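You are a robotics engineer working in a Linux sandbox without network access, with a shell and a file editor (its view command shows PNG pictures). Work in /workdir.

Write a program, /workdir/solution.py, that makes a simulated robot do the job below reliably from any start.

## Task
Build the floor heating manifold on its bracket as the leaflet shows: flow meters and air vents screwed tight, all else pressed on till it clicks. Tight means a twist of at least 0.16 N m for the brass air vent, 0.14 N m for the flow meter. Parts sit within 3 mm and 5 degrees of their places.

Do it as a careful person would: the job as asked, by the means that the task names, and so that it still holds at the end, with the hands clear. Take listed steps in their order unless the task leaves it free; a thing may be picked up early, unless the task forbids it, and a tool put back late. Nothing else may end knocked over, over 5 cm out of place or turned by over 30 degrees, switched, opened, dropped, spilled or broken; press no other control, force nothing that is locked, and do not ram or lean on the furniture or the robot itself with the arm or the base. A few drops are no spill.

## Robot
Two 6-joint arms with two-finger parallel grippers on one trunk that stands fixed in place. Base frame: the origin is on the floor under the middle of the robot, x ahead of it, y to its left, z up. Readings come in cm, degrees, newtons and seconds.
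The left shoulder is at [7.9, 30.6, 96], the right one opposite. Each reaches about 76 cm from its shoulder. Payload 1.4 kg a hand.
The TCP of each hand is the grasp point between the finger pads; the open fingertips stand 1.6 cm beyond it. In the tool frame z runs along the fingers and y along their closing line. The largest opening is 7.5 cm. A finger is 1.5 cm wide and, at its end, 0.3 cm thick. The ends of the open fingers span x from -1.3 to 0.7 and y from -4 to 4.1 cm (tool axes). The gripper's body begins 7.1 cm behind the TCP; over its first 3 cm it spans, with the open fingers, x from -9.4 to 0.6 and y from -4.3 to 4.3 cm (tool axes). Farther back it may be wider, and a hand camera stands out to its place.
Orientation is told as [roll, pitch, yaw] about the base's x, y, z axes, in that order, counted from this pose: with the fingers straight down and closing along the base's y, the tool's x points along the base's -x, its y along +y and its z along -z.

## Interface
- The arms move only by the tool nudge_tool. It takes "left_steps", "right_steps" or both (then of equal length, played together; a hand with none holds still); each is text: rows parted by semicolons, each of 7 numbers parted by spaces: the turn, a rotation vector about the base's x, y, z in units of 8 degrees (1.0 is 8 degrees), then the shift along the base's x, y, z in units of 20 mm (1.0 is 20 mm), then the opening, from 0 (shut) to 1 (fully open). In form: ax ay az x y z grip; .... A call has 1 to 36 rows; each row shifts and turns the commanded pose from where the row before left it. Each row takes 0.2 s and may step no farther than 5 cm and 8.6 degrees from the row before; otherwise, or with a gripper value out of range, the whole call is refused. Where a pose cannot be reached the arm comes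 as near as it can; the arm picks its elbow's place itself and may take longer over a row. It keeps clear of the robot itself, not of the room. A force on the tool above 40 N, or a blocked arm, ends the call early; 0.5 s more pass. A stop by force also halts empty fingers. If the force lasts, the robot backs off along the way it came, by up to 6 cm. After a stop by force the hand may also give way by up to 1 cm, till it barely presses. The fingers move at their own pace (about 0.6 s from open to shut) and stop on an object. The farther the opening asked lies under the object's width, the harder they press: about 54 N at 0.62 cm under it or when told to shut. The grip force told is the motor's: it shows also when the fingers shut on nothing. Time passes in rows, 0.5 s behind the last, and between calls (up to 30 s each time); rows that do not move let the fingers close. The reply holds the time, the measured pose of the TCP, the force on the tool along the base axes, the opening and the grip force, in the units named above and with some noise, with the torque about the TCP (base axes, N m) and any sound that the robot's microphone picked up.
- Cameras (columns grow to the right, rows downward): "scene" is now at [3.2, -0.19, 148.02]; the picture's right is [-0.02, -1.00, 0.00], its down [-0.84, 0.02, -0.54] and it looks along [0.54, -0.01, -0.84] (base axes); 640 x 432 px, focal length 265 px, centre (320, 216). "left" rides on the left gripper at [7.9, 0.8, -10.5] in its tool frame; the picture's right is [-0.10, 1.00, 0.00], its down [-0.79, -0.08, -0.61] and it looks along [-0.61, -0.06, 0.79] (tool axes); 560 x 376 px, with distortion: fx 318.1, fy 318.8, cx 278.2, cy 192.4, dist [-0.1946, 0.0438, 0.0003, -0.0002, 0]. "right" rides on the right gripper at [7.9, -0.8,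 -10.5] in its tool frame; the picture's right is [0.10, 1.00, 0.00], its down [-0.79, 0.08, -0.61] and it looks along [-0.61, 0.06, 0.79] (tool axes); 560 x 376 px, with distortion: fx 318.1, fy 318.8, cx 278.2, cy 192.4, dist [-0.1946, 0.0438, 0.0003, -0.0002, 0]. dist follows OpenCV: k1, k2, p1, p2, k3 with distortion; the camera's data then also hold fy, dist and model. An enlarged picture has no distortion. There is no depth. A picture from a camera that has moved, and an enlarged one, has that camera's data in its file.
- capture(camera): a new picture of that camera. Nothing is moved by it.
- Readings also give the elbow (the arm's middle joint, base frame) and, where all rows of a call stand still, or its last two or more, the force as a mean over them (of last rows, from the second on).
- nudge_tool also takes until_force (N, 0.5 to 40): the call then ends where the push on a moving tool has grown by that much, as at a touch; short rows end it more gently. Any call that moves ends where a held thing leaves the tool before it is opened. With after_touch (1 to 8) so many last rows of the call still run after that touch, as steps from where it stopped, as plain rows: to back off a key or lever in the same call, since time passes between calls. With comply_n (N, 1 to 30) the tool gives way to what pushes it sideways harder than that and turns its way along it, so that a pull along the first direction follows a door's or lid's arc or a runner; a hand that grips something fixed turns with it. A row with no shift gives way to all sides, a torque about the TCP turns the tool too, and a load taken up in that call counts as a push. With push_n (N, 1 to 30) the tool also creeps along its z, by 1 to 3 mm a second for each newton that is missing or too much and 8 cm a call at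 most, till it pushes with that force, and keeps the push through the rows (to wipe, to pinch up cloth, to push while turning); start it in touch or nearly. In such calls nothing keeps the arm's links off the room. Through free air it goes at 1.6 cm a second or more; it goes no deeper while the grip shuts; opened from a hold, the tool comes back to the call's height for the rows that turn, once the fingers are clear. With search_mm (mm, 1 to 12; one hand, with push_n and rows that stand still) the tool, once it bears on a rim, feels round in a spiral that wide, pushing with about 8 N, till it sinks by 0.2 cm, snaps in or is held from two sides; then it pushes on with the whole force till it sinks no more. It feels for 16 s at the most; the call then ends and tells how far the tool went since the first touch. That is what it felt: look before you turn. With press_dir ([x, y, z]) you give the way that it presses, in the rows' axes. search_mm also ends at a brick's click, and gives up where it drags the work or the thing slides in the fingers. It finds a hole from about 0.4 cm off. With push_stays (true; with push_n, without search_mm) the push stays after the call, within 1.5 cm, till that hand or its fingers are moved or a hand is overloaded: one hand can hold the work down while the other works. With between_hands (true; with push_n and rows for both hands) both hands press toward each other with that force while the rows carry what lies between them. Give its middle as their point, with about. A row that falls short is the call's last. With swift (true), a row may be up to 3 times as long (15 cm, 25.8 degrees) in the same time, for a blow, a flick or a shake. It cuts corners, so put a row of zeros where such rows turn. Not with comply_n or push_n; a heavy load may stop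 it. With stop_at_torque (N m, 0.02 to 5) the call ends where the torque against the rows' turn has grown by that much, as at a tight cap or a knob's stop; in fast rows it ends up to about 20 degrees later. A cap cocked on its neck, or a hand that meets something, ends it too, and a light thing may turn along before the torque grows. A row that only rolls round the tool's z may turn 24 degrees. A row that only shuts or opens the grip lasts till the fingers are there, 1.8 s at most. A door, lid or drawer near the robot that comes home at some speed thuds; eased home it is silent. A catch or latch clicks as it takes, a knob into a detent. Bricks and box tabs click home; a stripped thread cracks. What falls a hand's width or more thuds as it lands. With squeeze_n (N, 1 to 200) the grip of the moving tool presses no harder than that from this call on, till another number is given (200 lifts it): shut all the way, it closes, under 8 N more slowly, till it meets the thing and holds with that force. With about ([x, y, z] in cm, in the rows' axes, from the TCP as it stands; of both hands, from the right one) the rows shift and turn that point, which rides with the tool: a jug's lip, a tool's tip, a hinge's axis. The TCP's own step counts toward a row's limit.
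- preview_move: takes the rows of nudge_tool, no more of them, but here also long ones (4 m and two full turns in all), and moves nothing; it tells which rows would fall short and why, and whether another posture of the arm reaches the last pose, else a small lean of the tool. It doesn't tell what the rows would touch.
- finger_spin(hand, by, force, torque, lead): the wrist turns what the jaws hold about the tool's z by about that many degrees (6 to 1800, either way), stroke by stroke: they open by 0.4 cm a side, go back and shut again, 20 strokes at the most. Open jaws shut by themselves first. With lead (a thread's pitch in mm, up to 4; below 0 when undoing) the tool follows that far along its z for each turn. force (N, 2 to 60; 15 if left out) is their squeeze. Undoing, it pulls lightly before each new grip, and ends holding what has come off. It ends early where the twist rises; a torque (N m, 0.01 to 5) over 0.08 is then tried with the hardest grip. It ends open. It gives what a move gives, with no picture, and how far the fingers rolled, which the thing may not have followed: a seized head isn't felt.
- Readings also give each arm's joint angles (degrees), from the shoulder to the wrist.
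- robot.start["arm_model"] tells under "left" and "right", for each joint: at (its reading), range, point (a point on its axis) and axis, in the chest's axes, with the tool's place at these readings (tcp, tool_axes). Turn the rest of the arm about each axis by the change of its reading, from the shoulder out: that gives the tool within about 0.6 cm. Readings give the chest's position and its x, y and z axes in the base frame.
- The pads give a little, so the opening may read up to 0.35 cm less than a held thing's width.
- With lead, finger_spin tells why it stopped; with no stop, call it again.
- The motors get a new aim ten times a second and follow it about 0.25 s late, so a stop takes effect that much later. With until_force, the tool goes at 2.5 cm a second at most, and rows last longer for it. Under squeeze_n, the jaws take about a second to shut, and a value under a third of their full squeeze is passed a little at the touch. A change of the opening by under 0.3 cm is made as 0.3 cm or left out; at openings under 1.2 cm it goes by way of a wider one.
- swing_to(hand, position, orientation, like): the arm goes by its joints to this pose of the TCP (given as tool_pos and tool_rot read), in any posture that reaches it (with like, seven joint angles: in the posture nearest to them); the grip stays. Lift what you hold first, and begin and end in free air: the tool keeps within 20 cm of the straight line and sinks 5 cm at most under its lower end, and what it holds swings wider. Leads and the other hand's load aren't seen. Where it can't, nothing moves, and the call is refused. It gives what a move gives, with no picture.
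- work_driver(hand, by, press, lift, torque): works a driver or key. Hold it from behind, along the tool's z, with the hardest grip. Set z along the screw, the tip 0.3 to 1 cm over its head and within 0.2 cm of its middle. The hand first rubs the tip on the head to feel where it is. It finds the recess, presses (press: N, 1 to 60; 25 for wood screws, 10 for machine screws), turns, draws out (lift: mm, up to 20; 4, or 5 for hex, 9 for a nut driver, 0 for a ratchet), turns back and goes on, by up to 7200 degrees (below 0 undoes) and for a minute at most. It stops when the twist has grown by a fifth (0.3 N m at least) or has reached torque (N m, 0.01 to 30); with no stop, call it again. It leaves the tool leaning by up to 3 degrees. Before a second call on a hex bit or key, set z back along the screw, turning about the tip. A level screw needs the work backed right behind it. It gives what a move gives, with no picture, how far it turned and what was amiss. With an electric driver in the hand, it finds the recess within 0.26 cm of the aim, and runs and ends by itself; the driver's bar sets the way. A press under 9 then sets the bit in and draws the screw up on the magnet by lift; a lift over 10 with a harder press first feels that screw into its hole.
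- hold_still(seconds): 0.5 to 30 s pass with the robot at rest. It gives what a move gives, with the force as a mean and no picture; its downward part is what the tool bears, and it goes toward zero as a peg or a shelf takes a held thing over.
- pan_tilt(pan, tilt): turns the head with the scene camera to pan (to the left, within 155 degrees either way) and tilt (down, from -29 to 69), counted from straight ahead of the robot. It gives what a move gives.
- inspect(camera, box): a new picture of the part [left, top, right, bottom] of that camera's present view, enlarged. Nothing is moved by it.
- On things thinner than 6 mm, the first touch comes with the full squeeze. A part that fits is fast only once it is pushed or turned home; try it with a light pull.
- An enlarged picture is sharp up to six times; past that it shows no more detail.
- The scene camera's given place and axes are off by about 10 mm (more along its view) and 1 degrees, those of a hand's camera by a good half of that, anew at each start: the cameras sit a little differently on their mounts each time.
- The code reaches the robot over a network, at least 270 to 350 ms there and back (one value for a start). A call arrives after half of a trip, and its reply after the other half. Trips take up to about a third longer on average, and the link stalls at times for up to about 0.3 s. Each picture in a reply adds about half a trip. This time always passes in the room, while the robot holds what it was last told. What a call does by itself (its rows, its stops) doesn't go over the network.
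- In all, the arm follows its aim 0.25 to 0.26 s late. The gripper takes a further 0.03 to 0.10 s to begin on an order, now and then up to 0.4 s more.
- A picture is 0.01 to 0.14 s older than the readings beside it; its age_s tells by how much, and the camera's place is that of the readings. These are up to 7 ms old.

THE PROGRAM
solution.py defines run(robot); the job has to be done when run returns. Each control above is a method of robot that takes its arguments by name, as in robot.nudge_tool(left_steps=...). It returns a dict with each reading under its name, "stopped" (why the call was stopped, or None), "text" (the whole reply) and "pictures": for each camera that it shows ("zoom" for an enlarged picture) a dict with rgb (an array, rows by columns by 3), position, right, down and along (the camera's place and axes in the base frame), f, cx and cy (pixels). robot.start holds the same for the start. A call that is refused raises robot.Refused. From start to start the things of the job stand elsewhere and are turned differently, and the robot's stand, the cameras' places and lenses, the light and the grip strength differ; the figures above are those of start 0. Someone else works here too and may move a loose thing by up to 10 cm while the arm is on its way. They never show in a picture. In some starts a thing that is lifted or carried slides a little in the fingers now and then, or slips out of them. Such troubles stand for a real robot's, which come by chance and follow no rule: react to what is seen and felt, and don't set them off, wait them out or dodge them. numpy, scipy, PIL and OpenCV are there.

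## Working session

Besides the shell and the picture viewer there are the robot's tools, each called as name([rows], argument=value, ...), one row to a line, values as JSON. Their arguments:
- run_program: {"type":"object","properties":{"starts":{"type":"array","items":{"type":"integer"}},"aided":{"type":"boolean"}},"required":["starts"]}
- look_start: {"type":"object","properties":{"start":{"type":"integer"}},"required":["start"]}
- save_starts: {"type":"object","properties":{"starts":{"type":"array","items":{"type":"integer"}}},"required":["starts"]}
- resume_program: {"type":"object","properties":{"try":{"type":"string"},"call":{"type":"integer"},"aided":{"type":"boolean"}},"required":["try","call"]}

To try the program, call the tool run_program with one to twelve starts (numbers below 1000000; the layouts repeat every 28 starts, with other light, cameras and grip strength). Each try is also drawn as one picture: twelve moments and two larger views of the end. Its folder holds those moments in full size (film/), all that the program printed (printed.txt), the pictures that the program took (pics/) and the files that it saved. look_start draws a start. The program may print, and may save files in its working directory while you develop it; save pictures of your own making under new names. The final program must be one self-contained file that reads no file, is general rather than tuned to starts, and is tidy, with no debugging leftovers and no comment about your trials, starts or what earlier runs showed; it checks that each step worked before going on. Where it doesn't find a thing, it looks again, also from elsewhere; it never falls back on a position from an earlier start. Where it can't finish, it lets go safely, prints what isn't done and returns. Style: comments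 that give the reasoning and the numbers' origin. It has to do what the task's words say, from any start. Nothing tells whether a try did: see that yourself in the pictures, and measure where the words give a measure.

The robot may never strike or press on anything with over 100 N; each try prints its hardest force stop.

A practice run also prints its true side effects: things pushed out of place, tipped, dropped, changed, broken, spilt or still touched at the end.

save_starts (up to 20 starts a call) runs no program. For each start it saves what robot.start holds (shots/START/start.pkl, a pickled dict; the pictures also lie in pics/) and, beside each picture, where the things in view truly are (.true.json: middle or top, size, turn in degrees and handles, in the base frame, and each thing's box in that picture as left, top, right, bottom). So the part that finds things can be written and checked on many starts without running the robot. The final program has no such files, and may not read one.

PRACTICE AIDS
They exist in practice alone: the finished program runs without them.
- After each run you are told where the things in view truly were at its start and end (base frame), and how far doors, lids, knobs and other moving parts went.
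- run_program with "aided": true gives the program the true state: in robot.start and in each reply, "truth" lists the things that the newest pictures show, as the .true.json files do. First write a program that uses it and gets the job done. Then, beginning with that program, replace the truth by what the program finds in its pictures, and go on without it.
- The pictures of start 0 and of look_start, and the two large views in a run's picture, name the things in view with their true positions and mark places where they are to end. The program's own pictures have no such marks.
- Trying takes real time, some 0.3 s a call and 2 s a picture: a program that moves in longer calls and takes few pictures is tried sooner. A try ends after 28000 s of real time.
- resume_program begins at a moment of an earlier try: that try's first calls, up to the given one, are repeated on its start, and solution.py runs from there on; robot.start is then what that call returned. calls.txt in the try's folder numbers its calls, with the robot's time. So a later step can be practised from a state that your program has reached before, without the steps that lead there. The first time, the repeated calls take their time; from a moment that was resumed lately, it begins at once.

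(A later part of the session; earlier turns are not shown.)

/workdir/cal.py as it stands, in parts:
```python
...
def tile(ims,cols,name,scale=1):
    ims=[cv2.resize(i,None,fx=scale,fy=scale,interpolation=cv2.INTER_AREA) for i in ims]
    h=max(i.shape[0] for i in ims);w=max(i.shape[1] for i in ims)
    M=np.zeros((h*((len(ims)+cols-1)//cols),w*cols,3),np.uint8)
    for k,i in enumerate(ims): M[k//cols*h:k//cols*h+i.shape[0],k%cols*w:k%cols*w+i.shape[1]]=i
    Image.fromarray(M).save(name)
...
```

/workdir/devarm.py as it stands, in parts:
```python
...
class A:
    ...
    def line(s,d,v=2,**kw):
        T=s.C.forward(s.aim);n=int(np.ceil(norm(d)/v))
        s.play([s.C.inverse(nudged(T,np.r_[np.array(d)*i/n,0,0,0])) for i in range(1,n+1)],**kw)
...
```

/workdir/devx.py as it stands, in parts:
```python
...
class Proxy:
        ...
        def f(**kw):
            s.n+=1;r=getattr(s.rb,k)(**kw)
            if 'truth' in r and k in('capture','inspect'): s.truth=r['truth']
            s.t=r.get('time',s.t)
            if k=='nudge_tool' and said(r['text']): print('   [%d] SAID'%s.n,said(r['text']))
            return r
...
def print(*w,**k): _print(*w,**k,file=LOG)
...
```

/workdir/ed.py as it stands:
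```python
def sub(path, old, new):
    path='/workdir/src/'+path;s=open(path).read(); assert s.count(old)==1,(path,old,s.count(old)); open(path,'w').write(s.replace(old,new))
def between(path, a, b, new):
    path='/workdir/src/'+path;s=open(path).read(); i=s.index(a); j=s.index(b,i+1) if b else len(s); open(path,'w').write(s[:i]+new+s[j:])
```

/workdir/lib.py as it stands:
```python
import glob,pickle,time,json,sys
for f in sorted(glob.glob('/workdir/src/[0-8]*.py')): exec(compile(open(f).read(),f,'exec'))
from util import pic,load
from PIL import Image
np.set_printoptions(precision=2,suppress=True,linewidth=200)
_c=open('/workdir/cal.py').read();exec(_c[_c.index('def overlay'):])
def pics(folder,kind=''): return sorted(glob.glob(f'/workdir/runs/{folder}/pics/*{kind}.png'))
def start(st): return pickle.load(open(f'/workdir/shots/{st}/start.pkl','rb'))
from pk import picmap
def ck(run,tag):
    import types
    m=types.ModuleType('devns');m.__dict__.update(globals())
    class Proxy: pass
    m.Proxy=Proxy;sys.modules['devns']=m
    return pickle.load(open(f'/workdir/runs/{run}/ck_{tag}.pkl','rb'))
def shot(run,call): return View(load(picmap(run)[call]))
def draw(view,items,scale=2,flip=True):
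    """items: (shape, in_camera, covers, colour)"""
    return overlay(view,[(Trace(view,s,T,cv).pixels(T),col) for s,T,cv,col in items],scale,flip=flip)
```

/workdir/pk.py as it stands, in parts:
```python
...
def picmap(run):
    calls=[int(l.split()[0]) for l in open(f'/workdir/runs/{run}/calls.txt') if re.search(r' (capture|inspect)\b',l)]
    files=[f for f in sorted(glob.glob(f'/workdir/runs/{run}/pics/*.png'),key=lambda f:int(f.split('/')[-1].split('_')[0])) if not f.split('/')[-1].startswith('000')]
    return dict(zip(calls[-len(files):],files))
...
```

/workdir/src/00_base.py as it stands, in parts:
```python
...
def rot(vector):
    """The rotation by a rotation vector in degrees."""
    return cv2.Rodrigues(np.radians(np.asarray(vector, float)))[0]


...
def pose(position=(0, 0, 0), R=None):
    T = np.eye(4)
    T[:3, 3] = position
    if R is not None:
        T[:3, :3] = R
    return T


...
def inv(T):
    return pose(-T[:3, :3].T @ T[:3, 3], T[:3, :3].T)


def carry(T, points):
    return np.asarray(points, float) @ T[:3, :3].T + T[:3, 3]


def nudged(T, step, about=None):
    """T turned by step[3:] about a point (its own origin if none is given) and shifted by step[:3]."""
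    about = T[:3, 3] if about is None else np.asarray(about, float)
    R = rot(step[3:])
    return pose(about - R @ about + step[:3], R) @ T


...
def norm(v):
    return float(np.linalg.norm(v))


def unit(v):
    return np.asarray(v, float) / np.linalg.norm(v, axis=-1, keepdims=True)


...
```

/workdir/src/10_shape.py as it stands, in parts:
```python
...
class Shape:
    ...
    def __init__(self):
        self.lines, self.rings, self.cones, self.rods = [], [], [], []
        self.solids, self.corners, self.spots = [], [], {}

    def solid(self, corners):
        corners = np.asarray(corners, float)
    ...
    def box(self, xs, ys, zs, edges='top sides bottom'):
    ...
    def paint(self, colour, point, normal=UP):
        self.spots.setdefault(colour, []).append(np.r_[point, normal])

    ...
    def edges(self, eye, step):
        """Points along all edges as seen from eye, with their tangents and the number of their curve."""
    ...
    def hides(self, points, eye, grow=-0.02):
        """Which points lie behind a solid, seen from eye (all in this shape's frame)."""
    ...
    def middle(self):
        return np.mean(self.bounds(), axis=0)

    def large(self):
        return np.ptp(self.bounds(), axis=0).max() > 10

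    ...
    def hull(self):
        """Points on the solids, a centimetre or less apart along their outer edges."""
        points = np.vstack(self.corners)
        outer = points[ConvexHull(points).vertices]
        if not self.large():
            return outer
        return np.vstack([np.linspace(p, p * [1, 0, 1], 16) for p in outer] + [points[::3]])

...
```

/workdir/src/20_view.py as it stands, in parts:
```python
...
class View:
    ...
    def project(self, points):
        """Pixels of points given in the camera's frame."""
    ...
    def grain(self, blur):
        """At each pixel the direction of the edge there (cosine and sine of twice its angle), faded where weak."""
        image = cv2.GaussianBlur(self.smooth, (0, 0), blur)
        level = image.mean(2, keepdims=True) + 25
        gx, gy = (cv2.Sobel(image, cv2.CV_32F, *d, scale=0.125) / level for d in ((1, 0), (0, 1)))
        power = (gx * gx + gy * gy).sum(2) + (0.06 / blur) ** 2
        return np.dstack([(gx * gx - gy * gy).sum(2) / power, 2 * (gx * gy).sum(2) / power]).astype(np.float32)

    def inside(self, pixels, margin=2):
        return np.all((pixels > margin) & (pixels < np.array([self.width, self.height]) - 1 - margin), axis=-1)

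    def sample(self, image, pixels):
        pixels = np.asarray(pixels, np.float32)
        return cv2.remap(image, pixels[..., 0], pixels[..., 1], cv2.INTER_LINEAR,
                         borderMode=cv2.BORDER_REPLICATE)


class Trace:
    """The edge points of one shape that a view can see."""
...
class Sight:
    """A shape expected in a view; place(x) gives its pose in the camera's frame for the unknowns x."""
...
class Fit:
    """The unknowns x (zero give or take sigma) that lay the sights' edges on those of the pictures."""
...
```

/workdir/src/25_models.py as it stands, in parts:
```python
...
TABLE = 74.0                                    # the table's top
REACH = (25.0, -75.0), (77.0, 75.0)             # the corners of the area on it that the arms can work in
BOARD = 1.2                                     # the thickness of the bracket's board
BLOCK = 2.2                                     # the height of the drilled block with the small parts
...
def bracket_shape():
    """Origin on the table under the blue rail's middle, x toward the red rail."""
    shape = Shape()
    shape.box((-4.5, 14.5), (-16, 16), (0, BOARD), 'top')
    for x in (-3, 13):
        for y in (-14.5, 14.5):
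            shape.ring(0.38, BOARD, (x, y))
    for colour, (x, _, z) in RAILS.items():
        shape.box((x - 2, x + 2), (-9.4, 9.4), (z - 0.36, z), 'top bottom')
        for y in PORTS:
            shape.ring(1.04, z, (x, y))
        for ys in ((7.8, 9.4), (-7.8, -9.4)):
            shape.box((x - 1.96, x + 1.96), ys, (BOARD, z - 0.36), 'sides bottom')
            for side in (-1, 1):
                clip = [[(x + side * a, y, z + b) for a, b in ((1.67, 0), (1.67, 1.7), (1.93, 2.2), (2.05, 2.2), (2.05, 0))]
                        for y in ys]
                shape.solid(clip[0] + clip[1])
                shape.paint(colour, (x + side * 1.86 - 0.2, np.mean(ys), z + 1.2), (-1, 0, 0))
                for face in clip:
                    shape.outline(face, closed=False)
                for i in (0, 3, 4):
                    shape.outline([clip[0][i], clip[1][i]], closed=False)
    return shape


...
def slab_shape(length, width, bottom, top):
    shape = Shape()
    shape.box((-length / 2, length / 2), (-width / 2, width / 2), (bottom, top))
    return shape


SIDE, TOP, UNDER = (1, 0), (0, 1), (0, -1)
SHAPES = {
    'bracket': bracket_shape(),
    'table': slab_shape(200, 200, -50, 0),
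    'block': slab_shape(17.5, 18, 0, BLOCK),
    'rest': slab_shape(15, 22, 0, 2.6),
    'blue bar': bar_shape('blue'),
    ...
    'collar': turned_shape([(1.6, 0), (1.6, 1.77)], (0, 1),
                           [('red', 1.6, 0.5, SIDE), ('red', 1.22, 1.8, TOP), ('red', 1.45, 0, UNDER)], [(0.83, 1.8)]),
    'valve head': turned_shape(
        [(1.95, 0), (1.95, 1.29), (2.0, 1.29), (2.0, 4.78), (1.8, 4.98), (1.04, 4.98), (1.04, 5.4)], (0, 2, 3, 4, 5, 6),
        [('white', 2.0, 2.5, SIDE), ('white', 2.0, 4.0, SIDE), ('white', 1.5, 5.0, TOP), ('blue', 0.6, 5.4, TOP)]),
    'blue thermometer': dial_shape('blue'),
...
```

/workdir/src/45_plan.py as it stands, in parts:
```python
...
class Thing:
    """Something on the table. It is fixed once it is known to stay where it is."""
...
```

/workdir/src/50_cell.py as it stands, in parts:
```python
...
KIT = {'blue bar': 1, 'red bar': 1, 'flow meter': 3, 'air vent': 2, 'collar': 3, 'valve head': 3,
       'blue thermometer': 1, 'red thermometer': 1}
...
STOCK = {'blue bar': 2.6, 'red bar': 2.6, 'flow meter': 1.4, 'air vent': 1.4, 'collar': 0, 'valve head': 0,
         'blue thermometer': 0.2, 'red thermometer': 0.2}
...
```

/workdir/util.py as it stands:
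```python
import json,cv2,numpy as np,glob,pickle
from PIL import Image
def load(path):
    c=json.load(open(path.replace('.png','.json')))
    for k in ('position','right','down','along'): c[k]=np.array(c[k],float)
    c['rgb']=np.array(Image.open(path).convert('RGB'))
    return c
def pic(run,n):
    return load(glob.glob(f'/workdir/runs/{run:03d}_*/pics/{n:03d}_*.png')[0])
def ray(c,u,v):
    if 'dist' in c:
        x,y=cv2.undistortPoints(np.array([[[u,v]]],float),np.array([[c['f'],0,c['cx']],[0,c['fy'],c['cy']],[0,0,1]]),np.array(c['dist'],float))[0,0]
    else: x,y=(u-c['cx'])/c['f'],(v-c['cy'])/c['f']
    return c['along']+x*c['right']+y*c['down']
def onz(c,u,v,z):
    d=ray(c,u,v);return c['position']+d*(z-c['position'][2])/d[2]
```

View /workdir/tmp/m.png

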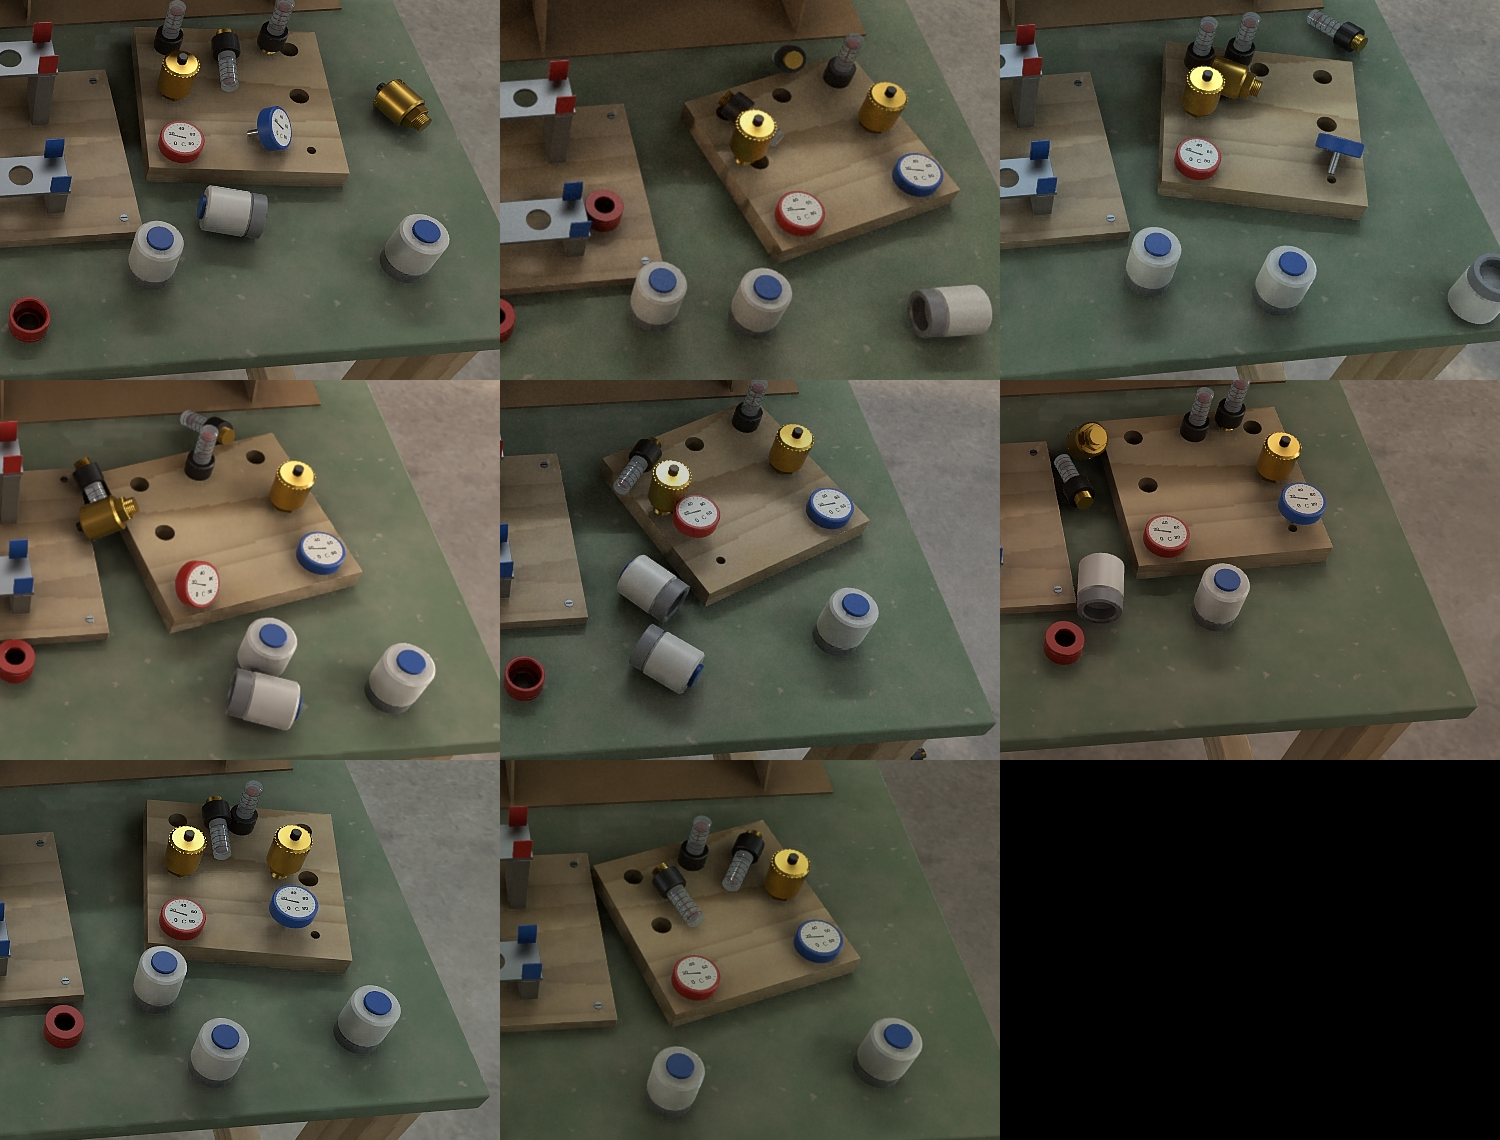

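```bash
cd /workdir; python - <<'E'
from lib import *
import collections
S=collections.defaultdict(list)
for st in (0,3,7,9,10,12,14,17):
    run=f'028_start{st}';D=pickle.load(open(f'runs/{run}/drops.pkl','rb'))
    def allt(k):
        o={}
        for d in D[3*k:3*k+3]:
            for t in d['truth']: o[(t['name'],tuple(t['centre']))]=t
        return o
    a=allt(0);b=allt(len(D)//3-1)
    for k,t in b.items():
        if not any(k[0]==j[0] and norm(np.array(k[1])-j[1])<0.3 for j in a): S[t['name']].append('%d:%d@%.1f'%(st,t['tilt'],t['foot_top_z'][0]-74))
for k,v in S.items(): print(k,' '.join(v))
print({t['name']:(t['size'],t['centre']) for d in D[:3] for t in d['truth'] if 'bar rest' in t['name'] or 'block' in t['name'] or t['name'] not in ('flow meter',)})
E
grep -h EMUL runs/028_start*/log.txt | awk '{print $(NF-2),$NF}' | tr -d ']' | tr '\n' ';'
```

```text
red flow bar 3:0@0.8 7:0@0.8 9:59@1.5
flow meter 3:98@1.6 3:134@-0.8 7:0@2.2 7:98@-1.0 9:112@-0.9 9:112@-0.7 10:96@1.3 10:98@-75.0 10:0@1.4 12:98@-0.9 12:0@2.2 14:98@1.3 14:98@-74.6
red locking collar 3:90@-0.6 3:0@1.2 7:32@-0.1 7:0@0.0 9:0@0.0 9:90@-0.1 10:180@0.0 10:180@0.0 12:90@-0.6 14:0@0.0 14:90@-0.5
brass air vent 3:0@2.2 7:90@1.6 9:121@0.0 10:0@2.2 10:0@1.4 12:146@-0.9 14:0@2.2
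white valve head 3:0@0.0 3:90@-0.6 7:0@0.0 7:180@0.0 9:90@-0.3 10:90@-0.5 10:90@-0.4 12:90@-0.8 12:0@0.0 12:90@-74.6 14:0@0.0
blue thermometer 7:48@0.6 10:0@0.2 12:0@2.2 14:0@2.2
red thermometer 9:48@0.4 10:0@2.2
blue return bar 10:0@0.8 12:0@0.8 14:0@0.8
{'red flow bar': ([30.9, 3.5, 7.1], [53.0, 31.8, 78.3]), 'blue return bar': ([30.9, 3.5, 7.1], [56.2, 24.5, 78.3]), 'red locking collar': ([3.2, 3.2, 1.8], [42.5, -14.9, 74.9]), 'brass air vent': ([3.3, 3.3, 5.8], [60.3, -34.3, 78.3]), 'white valve head': ([4.0, 4.0, 5.4], [40.9, -39.6, 76.7]), 'red thermometer': ([4.0, 4.0, 3.3], [50.8, -24.5, 75.8]), 'blue thermometer': ([4.0, 4.0, 3.3], [54.0, -36.1, 75.8]), 'bar rest': ([15.0, 22.0, 2.6], [55.3, 28.5, 75.3])}
90.22 0;85.41 0;85.14 0;81.27 15;83.99 30; 15;84.22 0;83.57 15;82.57 30;86.44 0;84.37 0;96.19 30;79.58 0;86.47 0;85.13 15;84.35 30;84.09 30;84.99 0;88.99 0;84.48 0;88.36 30;78.94 0;83.56 -45;84.76 45;82.39 0;83.94 0; 15;85.24 0;90.71 0;83.66 0;85.16 0;82.04 15;80.71 0;89.61 -15;85.98 45;85.55 15;80.19 15;84.67 0;82.09 0;82.55 45; 0;86.86 0;83.76 -45;79.71 15;84.73 15;84.79 45;84.55 30;84.39 0;84.62 30;92.15 -15; -15;85.77 15;85.34 30;84.59 45;83.41 15;85.38 30;84.98 45;80.98 15;88.99 15;85.62 15;88.69 -30;78.62 0;83.57 0;87.38 0;83.54 15;83.05 -45;
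```

```bash
cd /workdir; python - <<'E'
from lib import *
ims=[]
for st in (7,9,14,17):
    run=f'028_start{st}';D=pickle.load(open(f'runs/{run}/drops.pkl','rb'));m=picmap(run)
    ims.append(np.array(Image.open(m[D[-3]['call']]).convert('RGB')))
tile(ims,2,'tmp/m.png',1)
E
```

```text
(no output)
```

View /workdir/tmp/m.png

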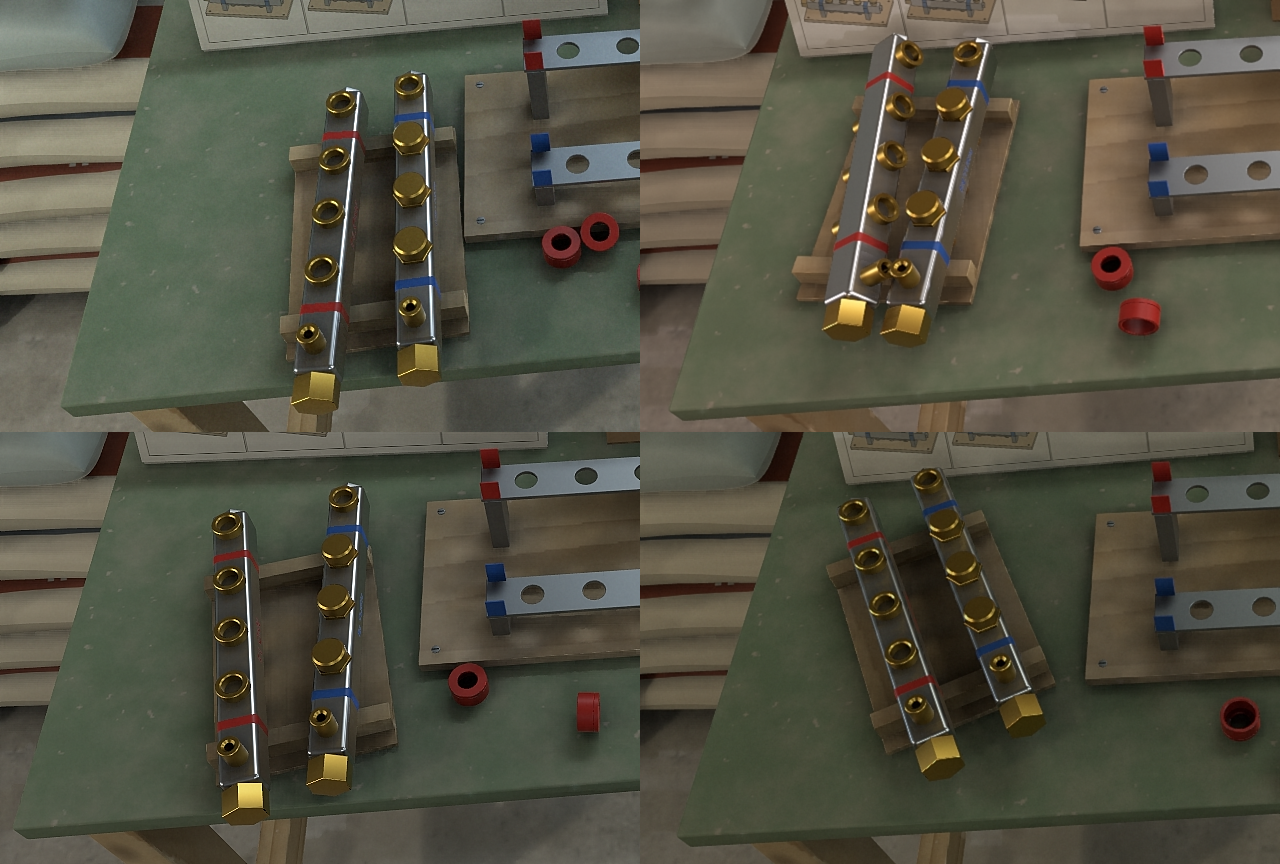

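```bash
cd /workdir; cp -r src tmp/src_028; python - <<'E'
from lib import *
# enlarged crops of fallen parts, to complete the models
ims=[]
for st,names in ((3,['white valve head','flow meter']),(7,['white valve head','brass air vent','blue thermometer','flow meter']),(10,['red locking collar','white valve head']),(9,['red locking collar']),(12,['white valve head','brass air vent'])):
    run=f'028_start{st}';D=pickle.load(open(f'runs/{run}/drops.pkl','rb'));seen=set()
    for d in D[-2:]:
        v=shot(run,d['call'])
        for t in d['truth']:
            if t['name'] in names and t['tilt']>20 and t['name'] not in seen and t['centre'][2]>70:
                u,w=v.project(carry(inv(d['head']),t['centre'])).astype(int)
                if 45<u<595 and 45<w<387: seen.add(t['name']);ims.append(cv2.resize(np.clip(v.rgb[w-45:w+45,u-45:u+45]*1.4,0,255).astype(np.uint8),None,fx=3,fy=3,interpolation=cv2.INTER_CUBIC))
tile(ims,6,'tmp/m.png',1)
E
```

```text
(no output)
```

View /workdir/tmp/m.png

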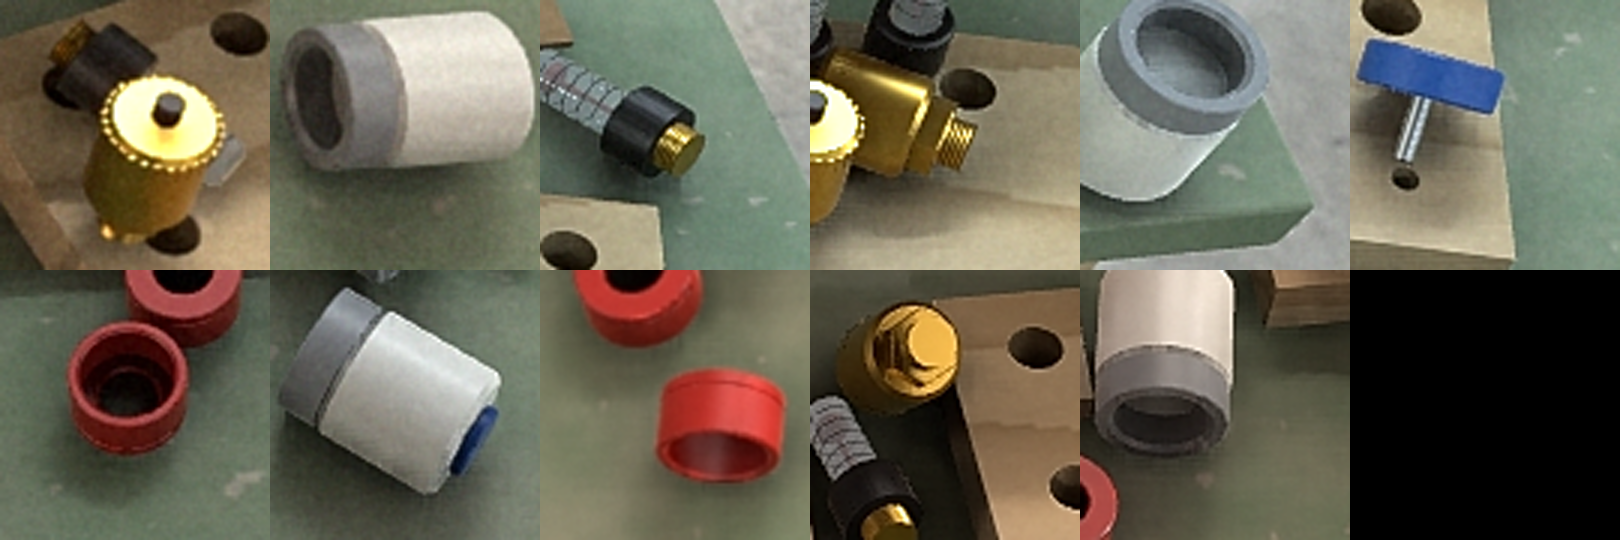

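```bash
cd /workdir; python - <<'E'
from ed import *
sub('25_models.py',"[(0.83, 1.8)]),","[(0.83, 1.8), (1.33, 0)]),")
sub('25_models.py',"""        [('white', 2.0, 2.5, SIDE), ('white', 2.0, 4.0, SIDE), ('white', 1.5, 5.0, TOP), ('blue', 0.6, 5.4, TOP)]),""",
"""        [('white', 2.0, 2.0, SIDE), ('white', 2.0, 3.2, SIDE), ('white', 2.0, 4.4, SIDE), ('white', 1.5, 5.0, TOP),
         ('blue', 0.6, 5.4, TOP)], [(1.42, 0)]),""")
sub('25_models.py',"""SIDE, TOP, UNDER =""","""def block_shape():
    shape = slab_shape(17.5, 18, 0, BLOCK)
    for x, y in product((-3, 3), (-7.5, -3, 0, 3, 7.5)):
        shape.paint('wood', (x, y, BLOCK))
    return shape


SIDE, TOP, UNDER =""")
sub('25_models.py',"'block': slab_shape(17.5, 18, 0, BLOCK),","'block': block_shape(),")
open('src/28_find.py','w').write('''

# ---------------------------------------------------------------- finding things by their colours and edges

def colour_maps(view, cast):
    """How much each pixel looks like each colour, from 0 to 1. cast is what neutral grey looks like to the camera."""
    def above(value, softness):
        return 1 / (1 + np.exp(np.clip(-value / softness, -30, 30)))

    logs = np.log((view.smooth + 4) / (cast / cast.mean()).astype(np.float32))
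    red, green, blue = logs.transpose(2, 0, 1)
    chroma, light = logs.max(2) - logs.min(2), logs.max(2)
    around = cv2.medianBlur(np.clip(40 * light, 0, 255).astype(np.uint8), 91) / np.float32(40)
    return {'red': above(red - np.maximum(green, blue) - 0.5, 0.08),
            'blue': above(blue - red - 0.6, 0.07) * above(blue - green - 0.25, 0.05),
            'brass': above(green - blue - 0.5, 0.08) * above(red - green + 0.05, 0.04) * above(0.5 - red + green, 0.06),
            'wood': above(red - blue - 0.1, 0.05) * above(0.6 - chroma, 0.08),
            'white': above(light - np.median(light) - 0.15, 0.1) * above(0.35 - chroma, 0.05),
            'grey': above(light - around + 0.35, 0.1) * above(0.3 - chroma, 0.05),
            'black': above(around - light - 0.35, 0.15) * above(0.4 - chroma, 0.06)}


def refit(view, camera, shape, T, sigma, covers=()):
    """Fits the shape's edges to the picture from pose T on; gives the new pose and the fit."""
    fit = Fit([Sight(view, shape, lambda x: inv(camera) @ nudged(T, x), covers)], np.maximum(sigma, 1e-3))
    return nudged(T, fit.x), fit


def attitudes(step=15):
    """Rotations that point a part's axis in all directions, with its x as far down as can be."""
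    return [rot([0, 0, yaw]) @ rot([0, lean, 0]) for lean in range(0, 181, step)
            for yaw in np.linspace(0, 360, max(1, round(360 * np.sin(np.radians(lean)) / step)), endpoint=False)]


class Shot:
    """A view with its camera's true pose, and what it shows apart from the things that are known."""

    def __init__(self, view, camera, cast):
        self.view, self.camera, self.to_camera = view, camera, inv(camera)
        self.colours, self.grain = colour_maps(view, cast), view.grain(2.0)
        self.explain([])

    def explain(self, things):
        """Takes these things as known. Their part of the picture no longer counts, but for slabs that others lie on."""
        self.covers = [(thing.shape, self.to_camera @ thing.pose, -0.05) for thing in things]
        self.free = np.ones((self.view.height, self.view.width), np.float32)
        for thing in things:
            for corners in thing.shape.corners[thing.shape.slab:]:
                seen = carry(self.to_camera @ thing.pose, corners)
                if seen[:, 2].min() > 2:
                    cv2.fillConvexPoly(self.free, cv2.convexHull(self.view.project(seen).round().astype(np.int32)), 0)
        self.free = cv2.erode(self.free, np.ones((5, 5)), borderValue=0)

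    def pixels(self, T, points, shifts):
        seen = carry(self.to_camera @ T, points).astype(np.float32)
        return self.view.project(seen + (shifts @ self.camera[:3, :3]).astype(np.float32)[:, None])

    def mean(self, values, pixels):
        """The mean over those pixels that count; it falls off where these are under half of all."""
        free = self.view.sample(self.free, pixels)
        return (values * free).sum(1) / np.maximum(free.sum(1), 0.5 * free.shape[1])

    def tint(self, shape, T, shifts=np.zeros((1, 3))):
        """How well the picture's colours fit the shape at pose T, for each of these shifts of it."""
        def share(colour, points):
            pixels = self.pixels(T, points, shifts)
            return self.mean(self.view.sample(self.colours[colour], pixels), pixels)

        eye, scores = carry(inv(T), self.camera[:3, 3] - shifts.mean(0)), []
        for colour, spots in shape.spots.items():
            points, normals = np.array(spots)[:, :3], np.array(spots)[:, 3:]
            facing = np.einsum('ij,ij->i', normals, unit(eye - points)) > 0.3
            facing[facing] = ~shape.hides((points + 0.05 * normals)[facing], eye)
            if facing.any():
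                scores.append(share(colour, points[facing]))
        if not scores:
            return np.zeros(len(shifts))
        # A small part's main colour must end at its outline, which tells it from larger patches of that colour.
        if not shape.large():
            axes = np.linalg.svd((eye - shape.middle())[None])[2][1:]
            ways = np.array([[np.cos(a), np.sin(a)] for a in np.arange(12) * np.pi / 6]) @ axes
            around = shape.hull()[np.argmax(ways @ shape.hull().T, 1)] + 0.6 * ways
            scores[0] = scores[0] * (1 - share(shape.colour(), around))
        return np.prod(scores, axis=0) ** (1 / len(scores))

    def outline(self, shape, T, shifts):
        """The same for the picture's edges."""
        amid = self.to_camera @ pose(shifts.mean(0)) @ T
        trace = Trace(self.view, shape, amid, spacing=15 if shape.large() else 7)
        if not len(trace):
            return np.zeros(len(shifts))
        pixels, (nx, ny) = self.pixels(T, trace.points, shifts), trace.normals(amid).T
        along = np.c_[nx * nx - ny * ny, 2 * nx * ny] * (trace.votes / trace.votes.mean())[:, None]
        return np.maximum(self.mean(np.einsum('ijk,jk->ij', self.view.sample(self.grain, pixels), along), pixels), 0)

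    def scan(self, shape, rests, count):
        """Up to count likely poses of a shape in the picture. rests are ways it may lie, its middle at x = y = 0."""
        pitch, tile = (0.5, 40) if shape.large() else (0.3, 10)
        hot = cv2.blur(self.colours[shape.colour()] * self.free, (7, 7))
        near = cv2.dilate((hot > 0.3).astype(np.float32), np.ones((61, 61)))
        level, guesses = carry(rests[0], shape.middle()), []
        for x, y in product(*(np.arange(low, high, tile) for low, high in zip(*REACH))):
            shifts = np.array([(x + dx, y + dy, 0) for dx, dy in product(np.arange(0, tile, pitch), repeat=2)])
            pixels = self.pixels(np.eye(4), [level], shifts)
            shifts = shifts[(self.view.inside(pixels) * self.view.sample(near, pixels))[:, 0] > 0]
            for rest in rests if len(shifts) else ():
                scores = self.tint(shape, rest, shifts)
                some = np.flatnonzero(scores > max(0.15, 0.5 * scores.max()))
                if len(some):
                    scores = scores[some] * self.outline(shape, rest, shifts[some])
                    guesses += [(scores[k], pose(shifts[some[k]]) @ rest) for k in np.argsort(-scores)[:1 if rests[1:] else 40]]
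        return distinct(shape, guesses, count)


def distinct(shape, guesses, count):
    """The poses of the best guesses, given as (score, pose), that differ in place or direction."""
    chosen = []
    for _, T in sorted(guesses, key=lambda guess: -guess[0]):
        close = [P for P in chosen if norm(carry(P, shape.middle()) - carry(T, shape.middle())) < 1.5]
        if len(close) < 3 and all(P[:3, 2] @ T[:3, 2] < 0.8 for P in close):
            chosen.append(T)
        if len(chosen) == count:
            break
    return chosen


def judge(shots, shape, T, sigma):
    """Fits a shape to these shots from pose T on. Gives how well edges and colours agree, from 0 to 1, and the pose."""
    about = carry(T, shape.middle())
    fit = Fit([Sight(shot.view, shape, lambda x, shot=shot: shot.to_camera @ nudged(T, x, about), shot.covers)
               for shot in shots], np.maximum(sigma, 1e-3))
    T = nudged(T, fit.x, about)
    return fit.support * np.sqrt(np.mean([shot.tint(shape, T)[0] for shot in shots])), T
''')
sub('10_shape.py',"        self.solids, self.corners, self.spots = [], [], {}\n","        self.solids, self.corners, self.spots = [], [], {}\n        self.slab = False                       # its first solid is a slab on which other things may lie\n")
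sub('10_shape.py',"    def large(self):","    def colour(self):\n        return next(iter(self.spots))\n\n    def large(self):")
sub('25_models.py',"    shape.box((-4.5, 14.5), (-16, 16), (0, BOARD), 'top')\n","    shape.box((-4.5, 14.5), (-16, 16), (0, BOARD), 'top')\n    shape.slab = True\n")
sub('25_models.py',"    shape.box((-length / 2, length / 2), (-width / 2, width / 2), (bottom, top))\n","    shape.box((-length / 2, length / 2), (-width / 2, width / 2), (bottom, top))\n    shape.slab = True\n")
E
cat > t12.py <<'E'
# stock scan on the first survey pictures of runs
from lib import *
NAMES={'red flow bar':'red bar','blue return bar':'blue bar','flow meter':'flow meter','red locking collar':'collar','brass air vent':'air vent','white valve head':'valve head','red thermometer':'red thermometer','blue thermometer':'blue thermometer','drilled parts block':'block'}
def data(st,k):
    run=f'028_start{st}';D=pickle.load(open(f'runs/{run}/drops.pkl','rb'))[3*k:3*k+3]
    tr={}
    for d in D:
        for t in d['truth']:
            if t['name'] in NAMES and t['centre'][2]>70: tr[(t['name'],tuple(np.round(t['centre'],0)))]=dict(t,name=NAMES[t['name']])
    return [Shot(shot(run,d['call']),d['head'],d['cast']) for d in D],list(tr.values()),ck(run,'prep')
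def rest(name,R,h): return pose([0,0,TABLE+h],R)@pose(-SHAPES[name].middle()*[1,1,0])
if __name__=='__main__':
  for st in map(int,sys.argv[1:]):
    shots,tr,c=data(st,0);t0=time.time();known=[c.bracket];line=[]
    for name,count in [('block',1)]+list(KIT.items()):
        for s in shots: s.explain(known)
        sh=SHAPES[name];yaws=range(-44,45,3) if name=='block' else range(30,151,3) if sh.large() else [0]
        rests=[rest(name,rot([0,0,y]),STOCK.get(name,0)) for y in yaws]
        found=sorted((judge([s],sh,T,[.3,.3,.05,.3,.3,2]) for s in shots for T in s.scan(sh,rests,count+2)),key=lambda f:-f[0])
        got=[];rej=0
        for m,T in found:
            mid=carry(T,sh.middle())
            if any(norm(mid-g)<2 for g in got): continue
            e=min([norm(mid[:2]-t['centre'][:2]) for t in tr if t['name']==name] or [-1])
            if len(got)<count: got.append(mid);known.append(Thing(name,T));line.append('%.2f/%.1f'%(m,e))
            else: rej=max(rej,m)
        line.append('(%s x%.2f)'%(name[:6],rej))
    print(st,'%.0fs'%(time.time()-t0),' '.join(line))
E
python t12.py 0 3 7 9 & python t12.py 10 12 14 17; wait
```

```text
10 13s 0.79/-1.0 (block x0.74) 0.17/15.9 (blue b x0.11) 0.10/47.0 (red ba x0.07) 0.81/0.4 0.81/0.4 0.74/0.3 (flow m x0.34) 0.71/0.4 0.41/51.3 (air ve x0.38) 0.83/0.7 0.80/0.6 0.27/17.7 (collar x0.26) 0.74/0.5 0.73/0.6 0.70/0.4 (valve  x0.23) 0.75/0.4 (blue t x0.13) 0.69/0.5 (red th x0.25)
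12 13s 0.80/-1.0 (block x0.65) 0.13/18.9 (blue b x0.11) 0.14/17.8 (red ba x0.12) 0.82/2.4 0.76/2.5 0.75/2.5 (flow m x0.36) 0.72/2.4 0.58/2.5 (air ve x0.34) 0.82/2.6 0.80/2.6 0.80/2.5 (collar x0.32) 0.77/2.6 0.76/2.5 0.74/2.5 (valve  x0.21) 0.79/2.5 (blue t x0.23) 0.81/2.6 (red th x0.27)
14 13s 0.87/-1.0 (block x0.65) 0.11/60.5 (blue b x0.10) 0.12/14.2 (red ba x0.10) 0.76/1.2 0.71/1.1 0.31/22.6 (flow m x0.28) 0.62/1.1 0.40/51.4 (air ve x0.39) 0.85/1.1 0.75/1.2 0.33/29.5 (collar x0.30) 0.74/1.2 0.71/1.2 0.71/1.1 (valve  x0.26) 0.23/64.7 (blue t x0.12) 0.79/1.2 (red th x0.28)
17 13s 0.80/-1.0 (block x0.66) 0.20/15.2 (blue b x0.10) 0.34/15.8 (red ba x0.11) 0.79/3.2 0.79/3.0 0.78/3.1 (flow m x0.30) 0.72/3.2 0.65/2.9 (air ve x0.40) 0.82/2.2 0.81/2.4 0.77/2.0 (collar x0.30) 0.74/2.9 0.71/2.7 0.69/2.5 (valve  x0.23) 0.78/3.0 (blue t x0.20) 0.80/2.7 (red th x0.27)
0 14s 0.86/-1.0 (block x0.71) 0.11/57.6 (blue b x0.11) 0.18/16.2 (red ba x0.11) 0.84/0.8 0.82/0.8 0.70/0.9 (flow m x0.39) 0.73/0.8 0.50/51.2 (air ve x0.42) 0.85/0.8 0.85/0.8 0.74/0.8 (collar x0.27) 0.71/0.8 0.71/0.8 0.26/39.2 (valve  x0.24) 0.15/67.2 (blue t x0.10) 0.78/0.9 (red th x0.28)
3 13s 0.70/1.5 (block x0.64) 0.15/16.6 (blue b x0.14) 0.18/16.4 (red ba x0.11) 0.78/1.4 0.73/1.4 0.66/1.5 (flow m x0.39) 0.74/1.5 0.66/1.4 (air ve x0.34) 0.75/1.3 0.73/1.4 0.72/1.4 (collar x0.32) 0.71/1.5 0.70/1.4 0.68/1.4 (valve  x0.22) 0.69/1.6 (blue t x0.18) 0.70/1.6 (red th x0.24)
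7 13s 0.82/-1.0 (block x0.65) 0.14/16.1 (blue b x0.11) 0.13/18.5 (red ba x0.13) 0.81/2.2 0.72/2.1 0.60/2.2 (flow m x0.33) 0.75/2.1 0.62/2.0 (air ve x0.38) 0.80/1.6 0.74/1.6 0.51/1.5 (collar x0.30) 0.72/1.8 0.71/1.7 0.71/1.9 (valve  x0.23) 0.77/2.1 (blue t x0.13) 0.78/2.0 (red th x0.27)
9 14s 0.81/-1.0 (block x0.64) 0.09/59.0 (blue b x0.04) 0.16/14.5 (red ba x0.10) 0.81/2.1 0.78/1.9 0.74/2.1 (flow m x0.35) 0.54/1.9 0.33/49.7 (air ve x0.29) 0.79/1.3 0.75/1.5 0.75/1.4 (collar x0.26) 0.73/1.6 0.70/1.9 0.27/41.6 (valve  x0.16) 0.72/2.0 (blue t x0.13) 0.77/1.8 (red th x0.23)
```

```bash
cd /workdir; python - <<'E'
from ed import *
between('28_find.py',"    def scan(self","def distinct",'''    def scan(self, shape, rests, count):
        """Up to count likely poses of a shape in the picture. rests are ways it may lie, its middle at x = y = 0."""
        pitch, tile, spread = (0.5, 40, 241) if shape.large() else (0.3, 10, 61)
        patches = cv2.blur(self.colours[shape.colour()] * self.free, (7, 7)) > 0.3
        near = cv2.dilate(patches.astype(np.float32), np.ones((spread, spread)))
        middle, guesses = carry(rests[0], shape.middle()), []
        for x, y in product(*(np.arange(low, high, tile) for low, high in zip(*REACH))):
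            shifts = np.array([(x + dx, y + dy, 0) for dx, dy in product(np.arange(0, tile, pitch), repeat=2)])
            pixels = self.pixels(np.eye(4), [middle], shifts)
            shifts = shifts[(self.view.inside(pixels) * self.view.sample(near, pixels))[:, 0] > 0]
            for rest in rests if len(shifts) else ():
                tints = self.tint(shape, rest, shifts)
                some = shifts[tints > 0.2]
                scores = tints[tints > 0.2] * self.outline(shape, rest, some) if len(some) else []
                while max(scores, default=0) > 0.05:
                    best = some[np.argmax(scores)]
                    guesses.append((scores.max(), pose(best) @ rest))
                    scores[np.linalg.norm(some - best, axis=1) < 2.5] = 0
        return distinct(shape, guesses, count)


''')
E
python t12.py 0 3 7 9 & python t12.py 10 12 14 17; wait
```

```text
10 19s 0.79/-1.0 (block x0.74) 0.75/0.4 (blue b x0.39) 0.75/0.5 (red ba x0.44) 0.81/0.4 0.81/0.4 0.74/0.3 (flow m x0.36) 0.71/0.4 0.55/0.4 (air ve x0.36) 0.83/0.7 0.80/0.6 0.72/0.6 (collar x0.27) 0.74/0.5 0.73/0.6 0.70/0.4 (valve  x0.00) 0.75/0.4 (blue t x0.00) 0.83/0.5 (red th x0.25)
12 18s 0.81/-1.0 (block x0.80) 0.77/2.2 (blue b x0.38) 0.78/2.3 (red ba x0.45) 0.84/2.4 0.79/2.5 0.77/2.5 (flow m x0.37) 0.75/2.4 0.61/2.5 (air ve x0.29) 0.82/2.6 0.80/2.6 0.80/2.5 (collar x0.27) 0.77/2.6 0.76/2.5 0.74/2.5 (valve  x0.00) 0.79/2.5 (blue t x0.00) 0.81/2.6 (red th x0.27)
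14 19s 0.86/-1.0 (block x0.65) 0.74/0.7 (blue b x0.35) 0.76/0.7 (red ba x0.47) 0.76/1.2 0.71/1.1 0.62/1.1 (flow m x0.33) 0.79/1.1 0.62/1.1 (air ve x0.32) 0.85/1.1 0.84/1.2 0.75/1.2 (collar x0.00) 0.74/1.2 0.72/1.1 0.71/1.2 (valve  x0.00) 0.82/1.2 (blue t x0.00) 0.79/1.2 (red th x0.28)
17 17s 0.80/-1.0 (block x0.66) 0.78/2.5 (blue b x0.24) 0.73/2.3 (red ba x0.35) 0.79/3.2 0.79/3.0 0.78/3.1 (flow m x0.30) 0.72/3.2 0.65/2.9 (air ve x0.30) 0.82/2.2 0.81/2.4 0.77/2.0 (collar x0.15) 0.74/2.9 0.71/2.7 0.69/2.5 (valve  x0.00) 0.78/3.0 (blue t x0.00) 0.80/2.7 (red th x0.27)
0 20s 0.86/-1.0 (block x0.71) 0.82/0.3 (blue b x0.39) 0.76/0.4 (red ba x0.45) 0.84/0.8 0.82/0.8 0.73/0.9 (flow m x0.39) 0.76/0.8 0.73/0.8 (air ve x0.28) 0.85/0.8 0.85/0.8 0.74/0.8 (collar x0.22) 0.74/0.9 0.71/0.8 0.71/0.8 (valve  x0.24) 0.77/0.9 (blue t x0.00) 0.78/0.9 (red th x0.28)
3 19s 0.70/1.5 (block x0.64) 0.67/0.9 (blue b x0.36) 0.69/0.9 (red ba x0.37) 0.78/1.4 0.73/1.4 0.66/1.5 (flow m x0.39) 0.74/1.5 0.66/1.4 (air ve x0.31) 0.75/1.3 0.73/1.4 0.72/1.4 (collar x0.32) 0.71/1.5 0.70/1.4 0.68/1.4 (valve  x0.21) 0.69/1.6 (blue t x0.00) 0.70/1.6 (red th x0.24)
7 20s 0.82/-1.0 (block x0.65) 0.73/1.6 (blue b x0.40) 0.70/1.6 (red ba x0.48) 0.81/2.2 0.72/2.1 0.60/2.2 (flow m x0.39) 0.75/2.1 0.62/2.0 (air ve x0.33) 0.83/1.6 0.81/1.6 0.74/1.6 (collar x0.21) 0.72/1.8 0.71/1.7 0.71/1.9 (valve  x0.00) 0.77/2.1 (blue t x0.00) 0.78/2.0 (red th x0.27)
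9 17s 0.81/-1.0 (block x0.64) 0.74/1.6 (blue b x0.24) 0.72/1.6 (red ba x0.32) 0.81/2.1 0.78/1.9 0.74/2.1 (flow m x0.35) 0.60/2.0 0.54/1.9 (air ve x0.29) 0.79/1.3 0.75/1.5 0.75/1.4 (collar x0.17) 0.73/1.6 0.71/1.7 0.70/1.9 (valve  x0.27) 0.72/2.0 (blue t x0.00) 0.77/1.8 (red th x0.23)
```

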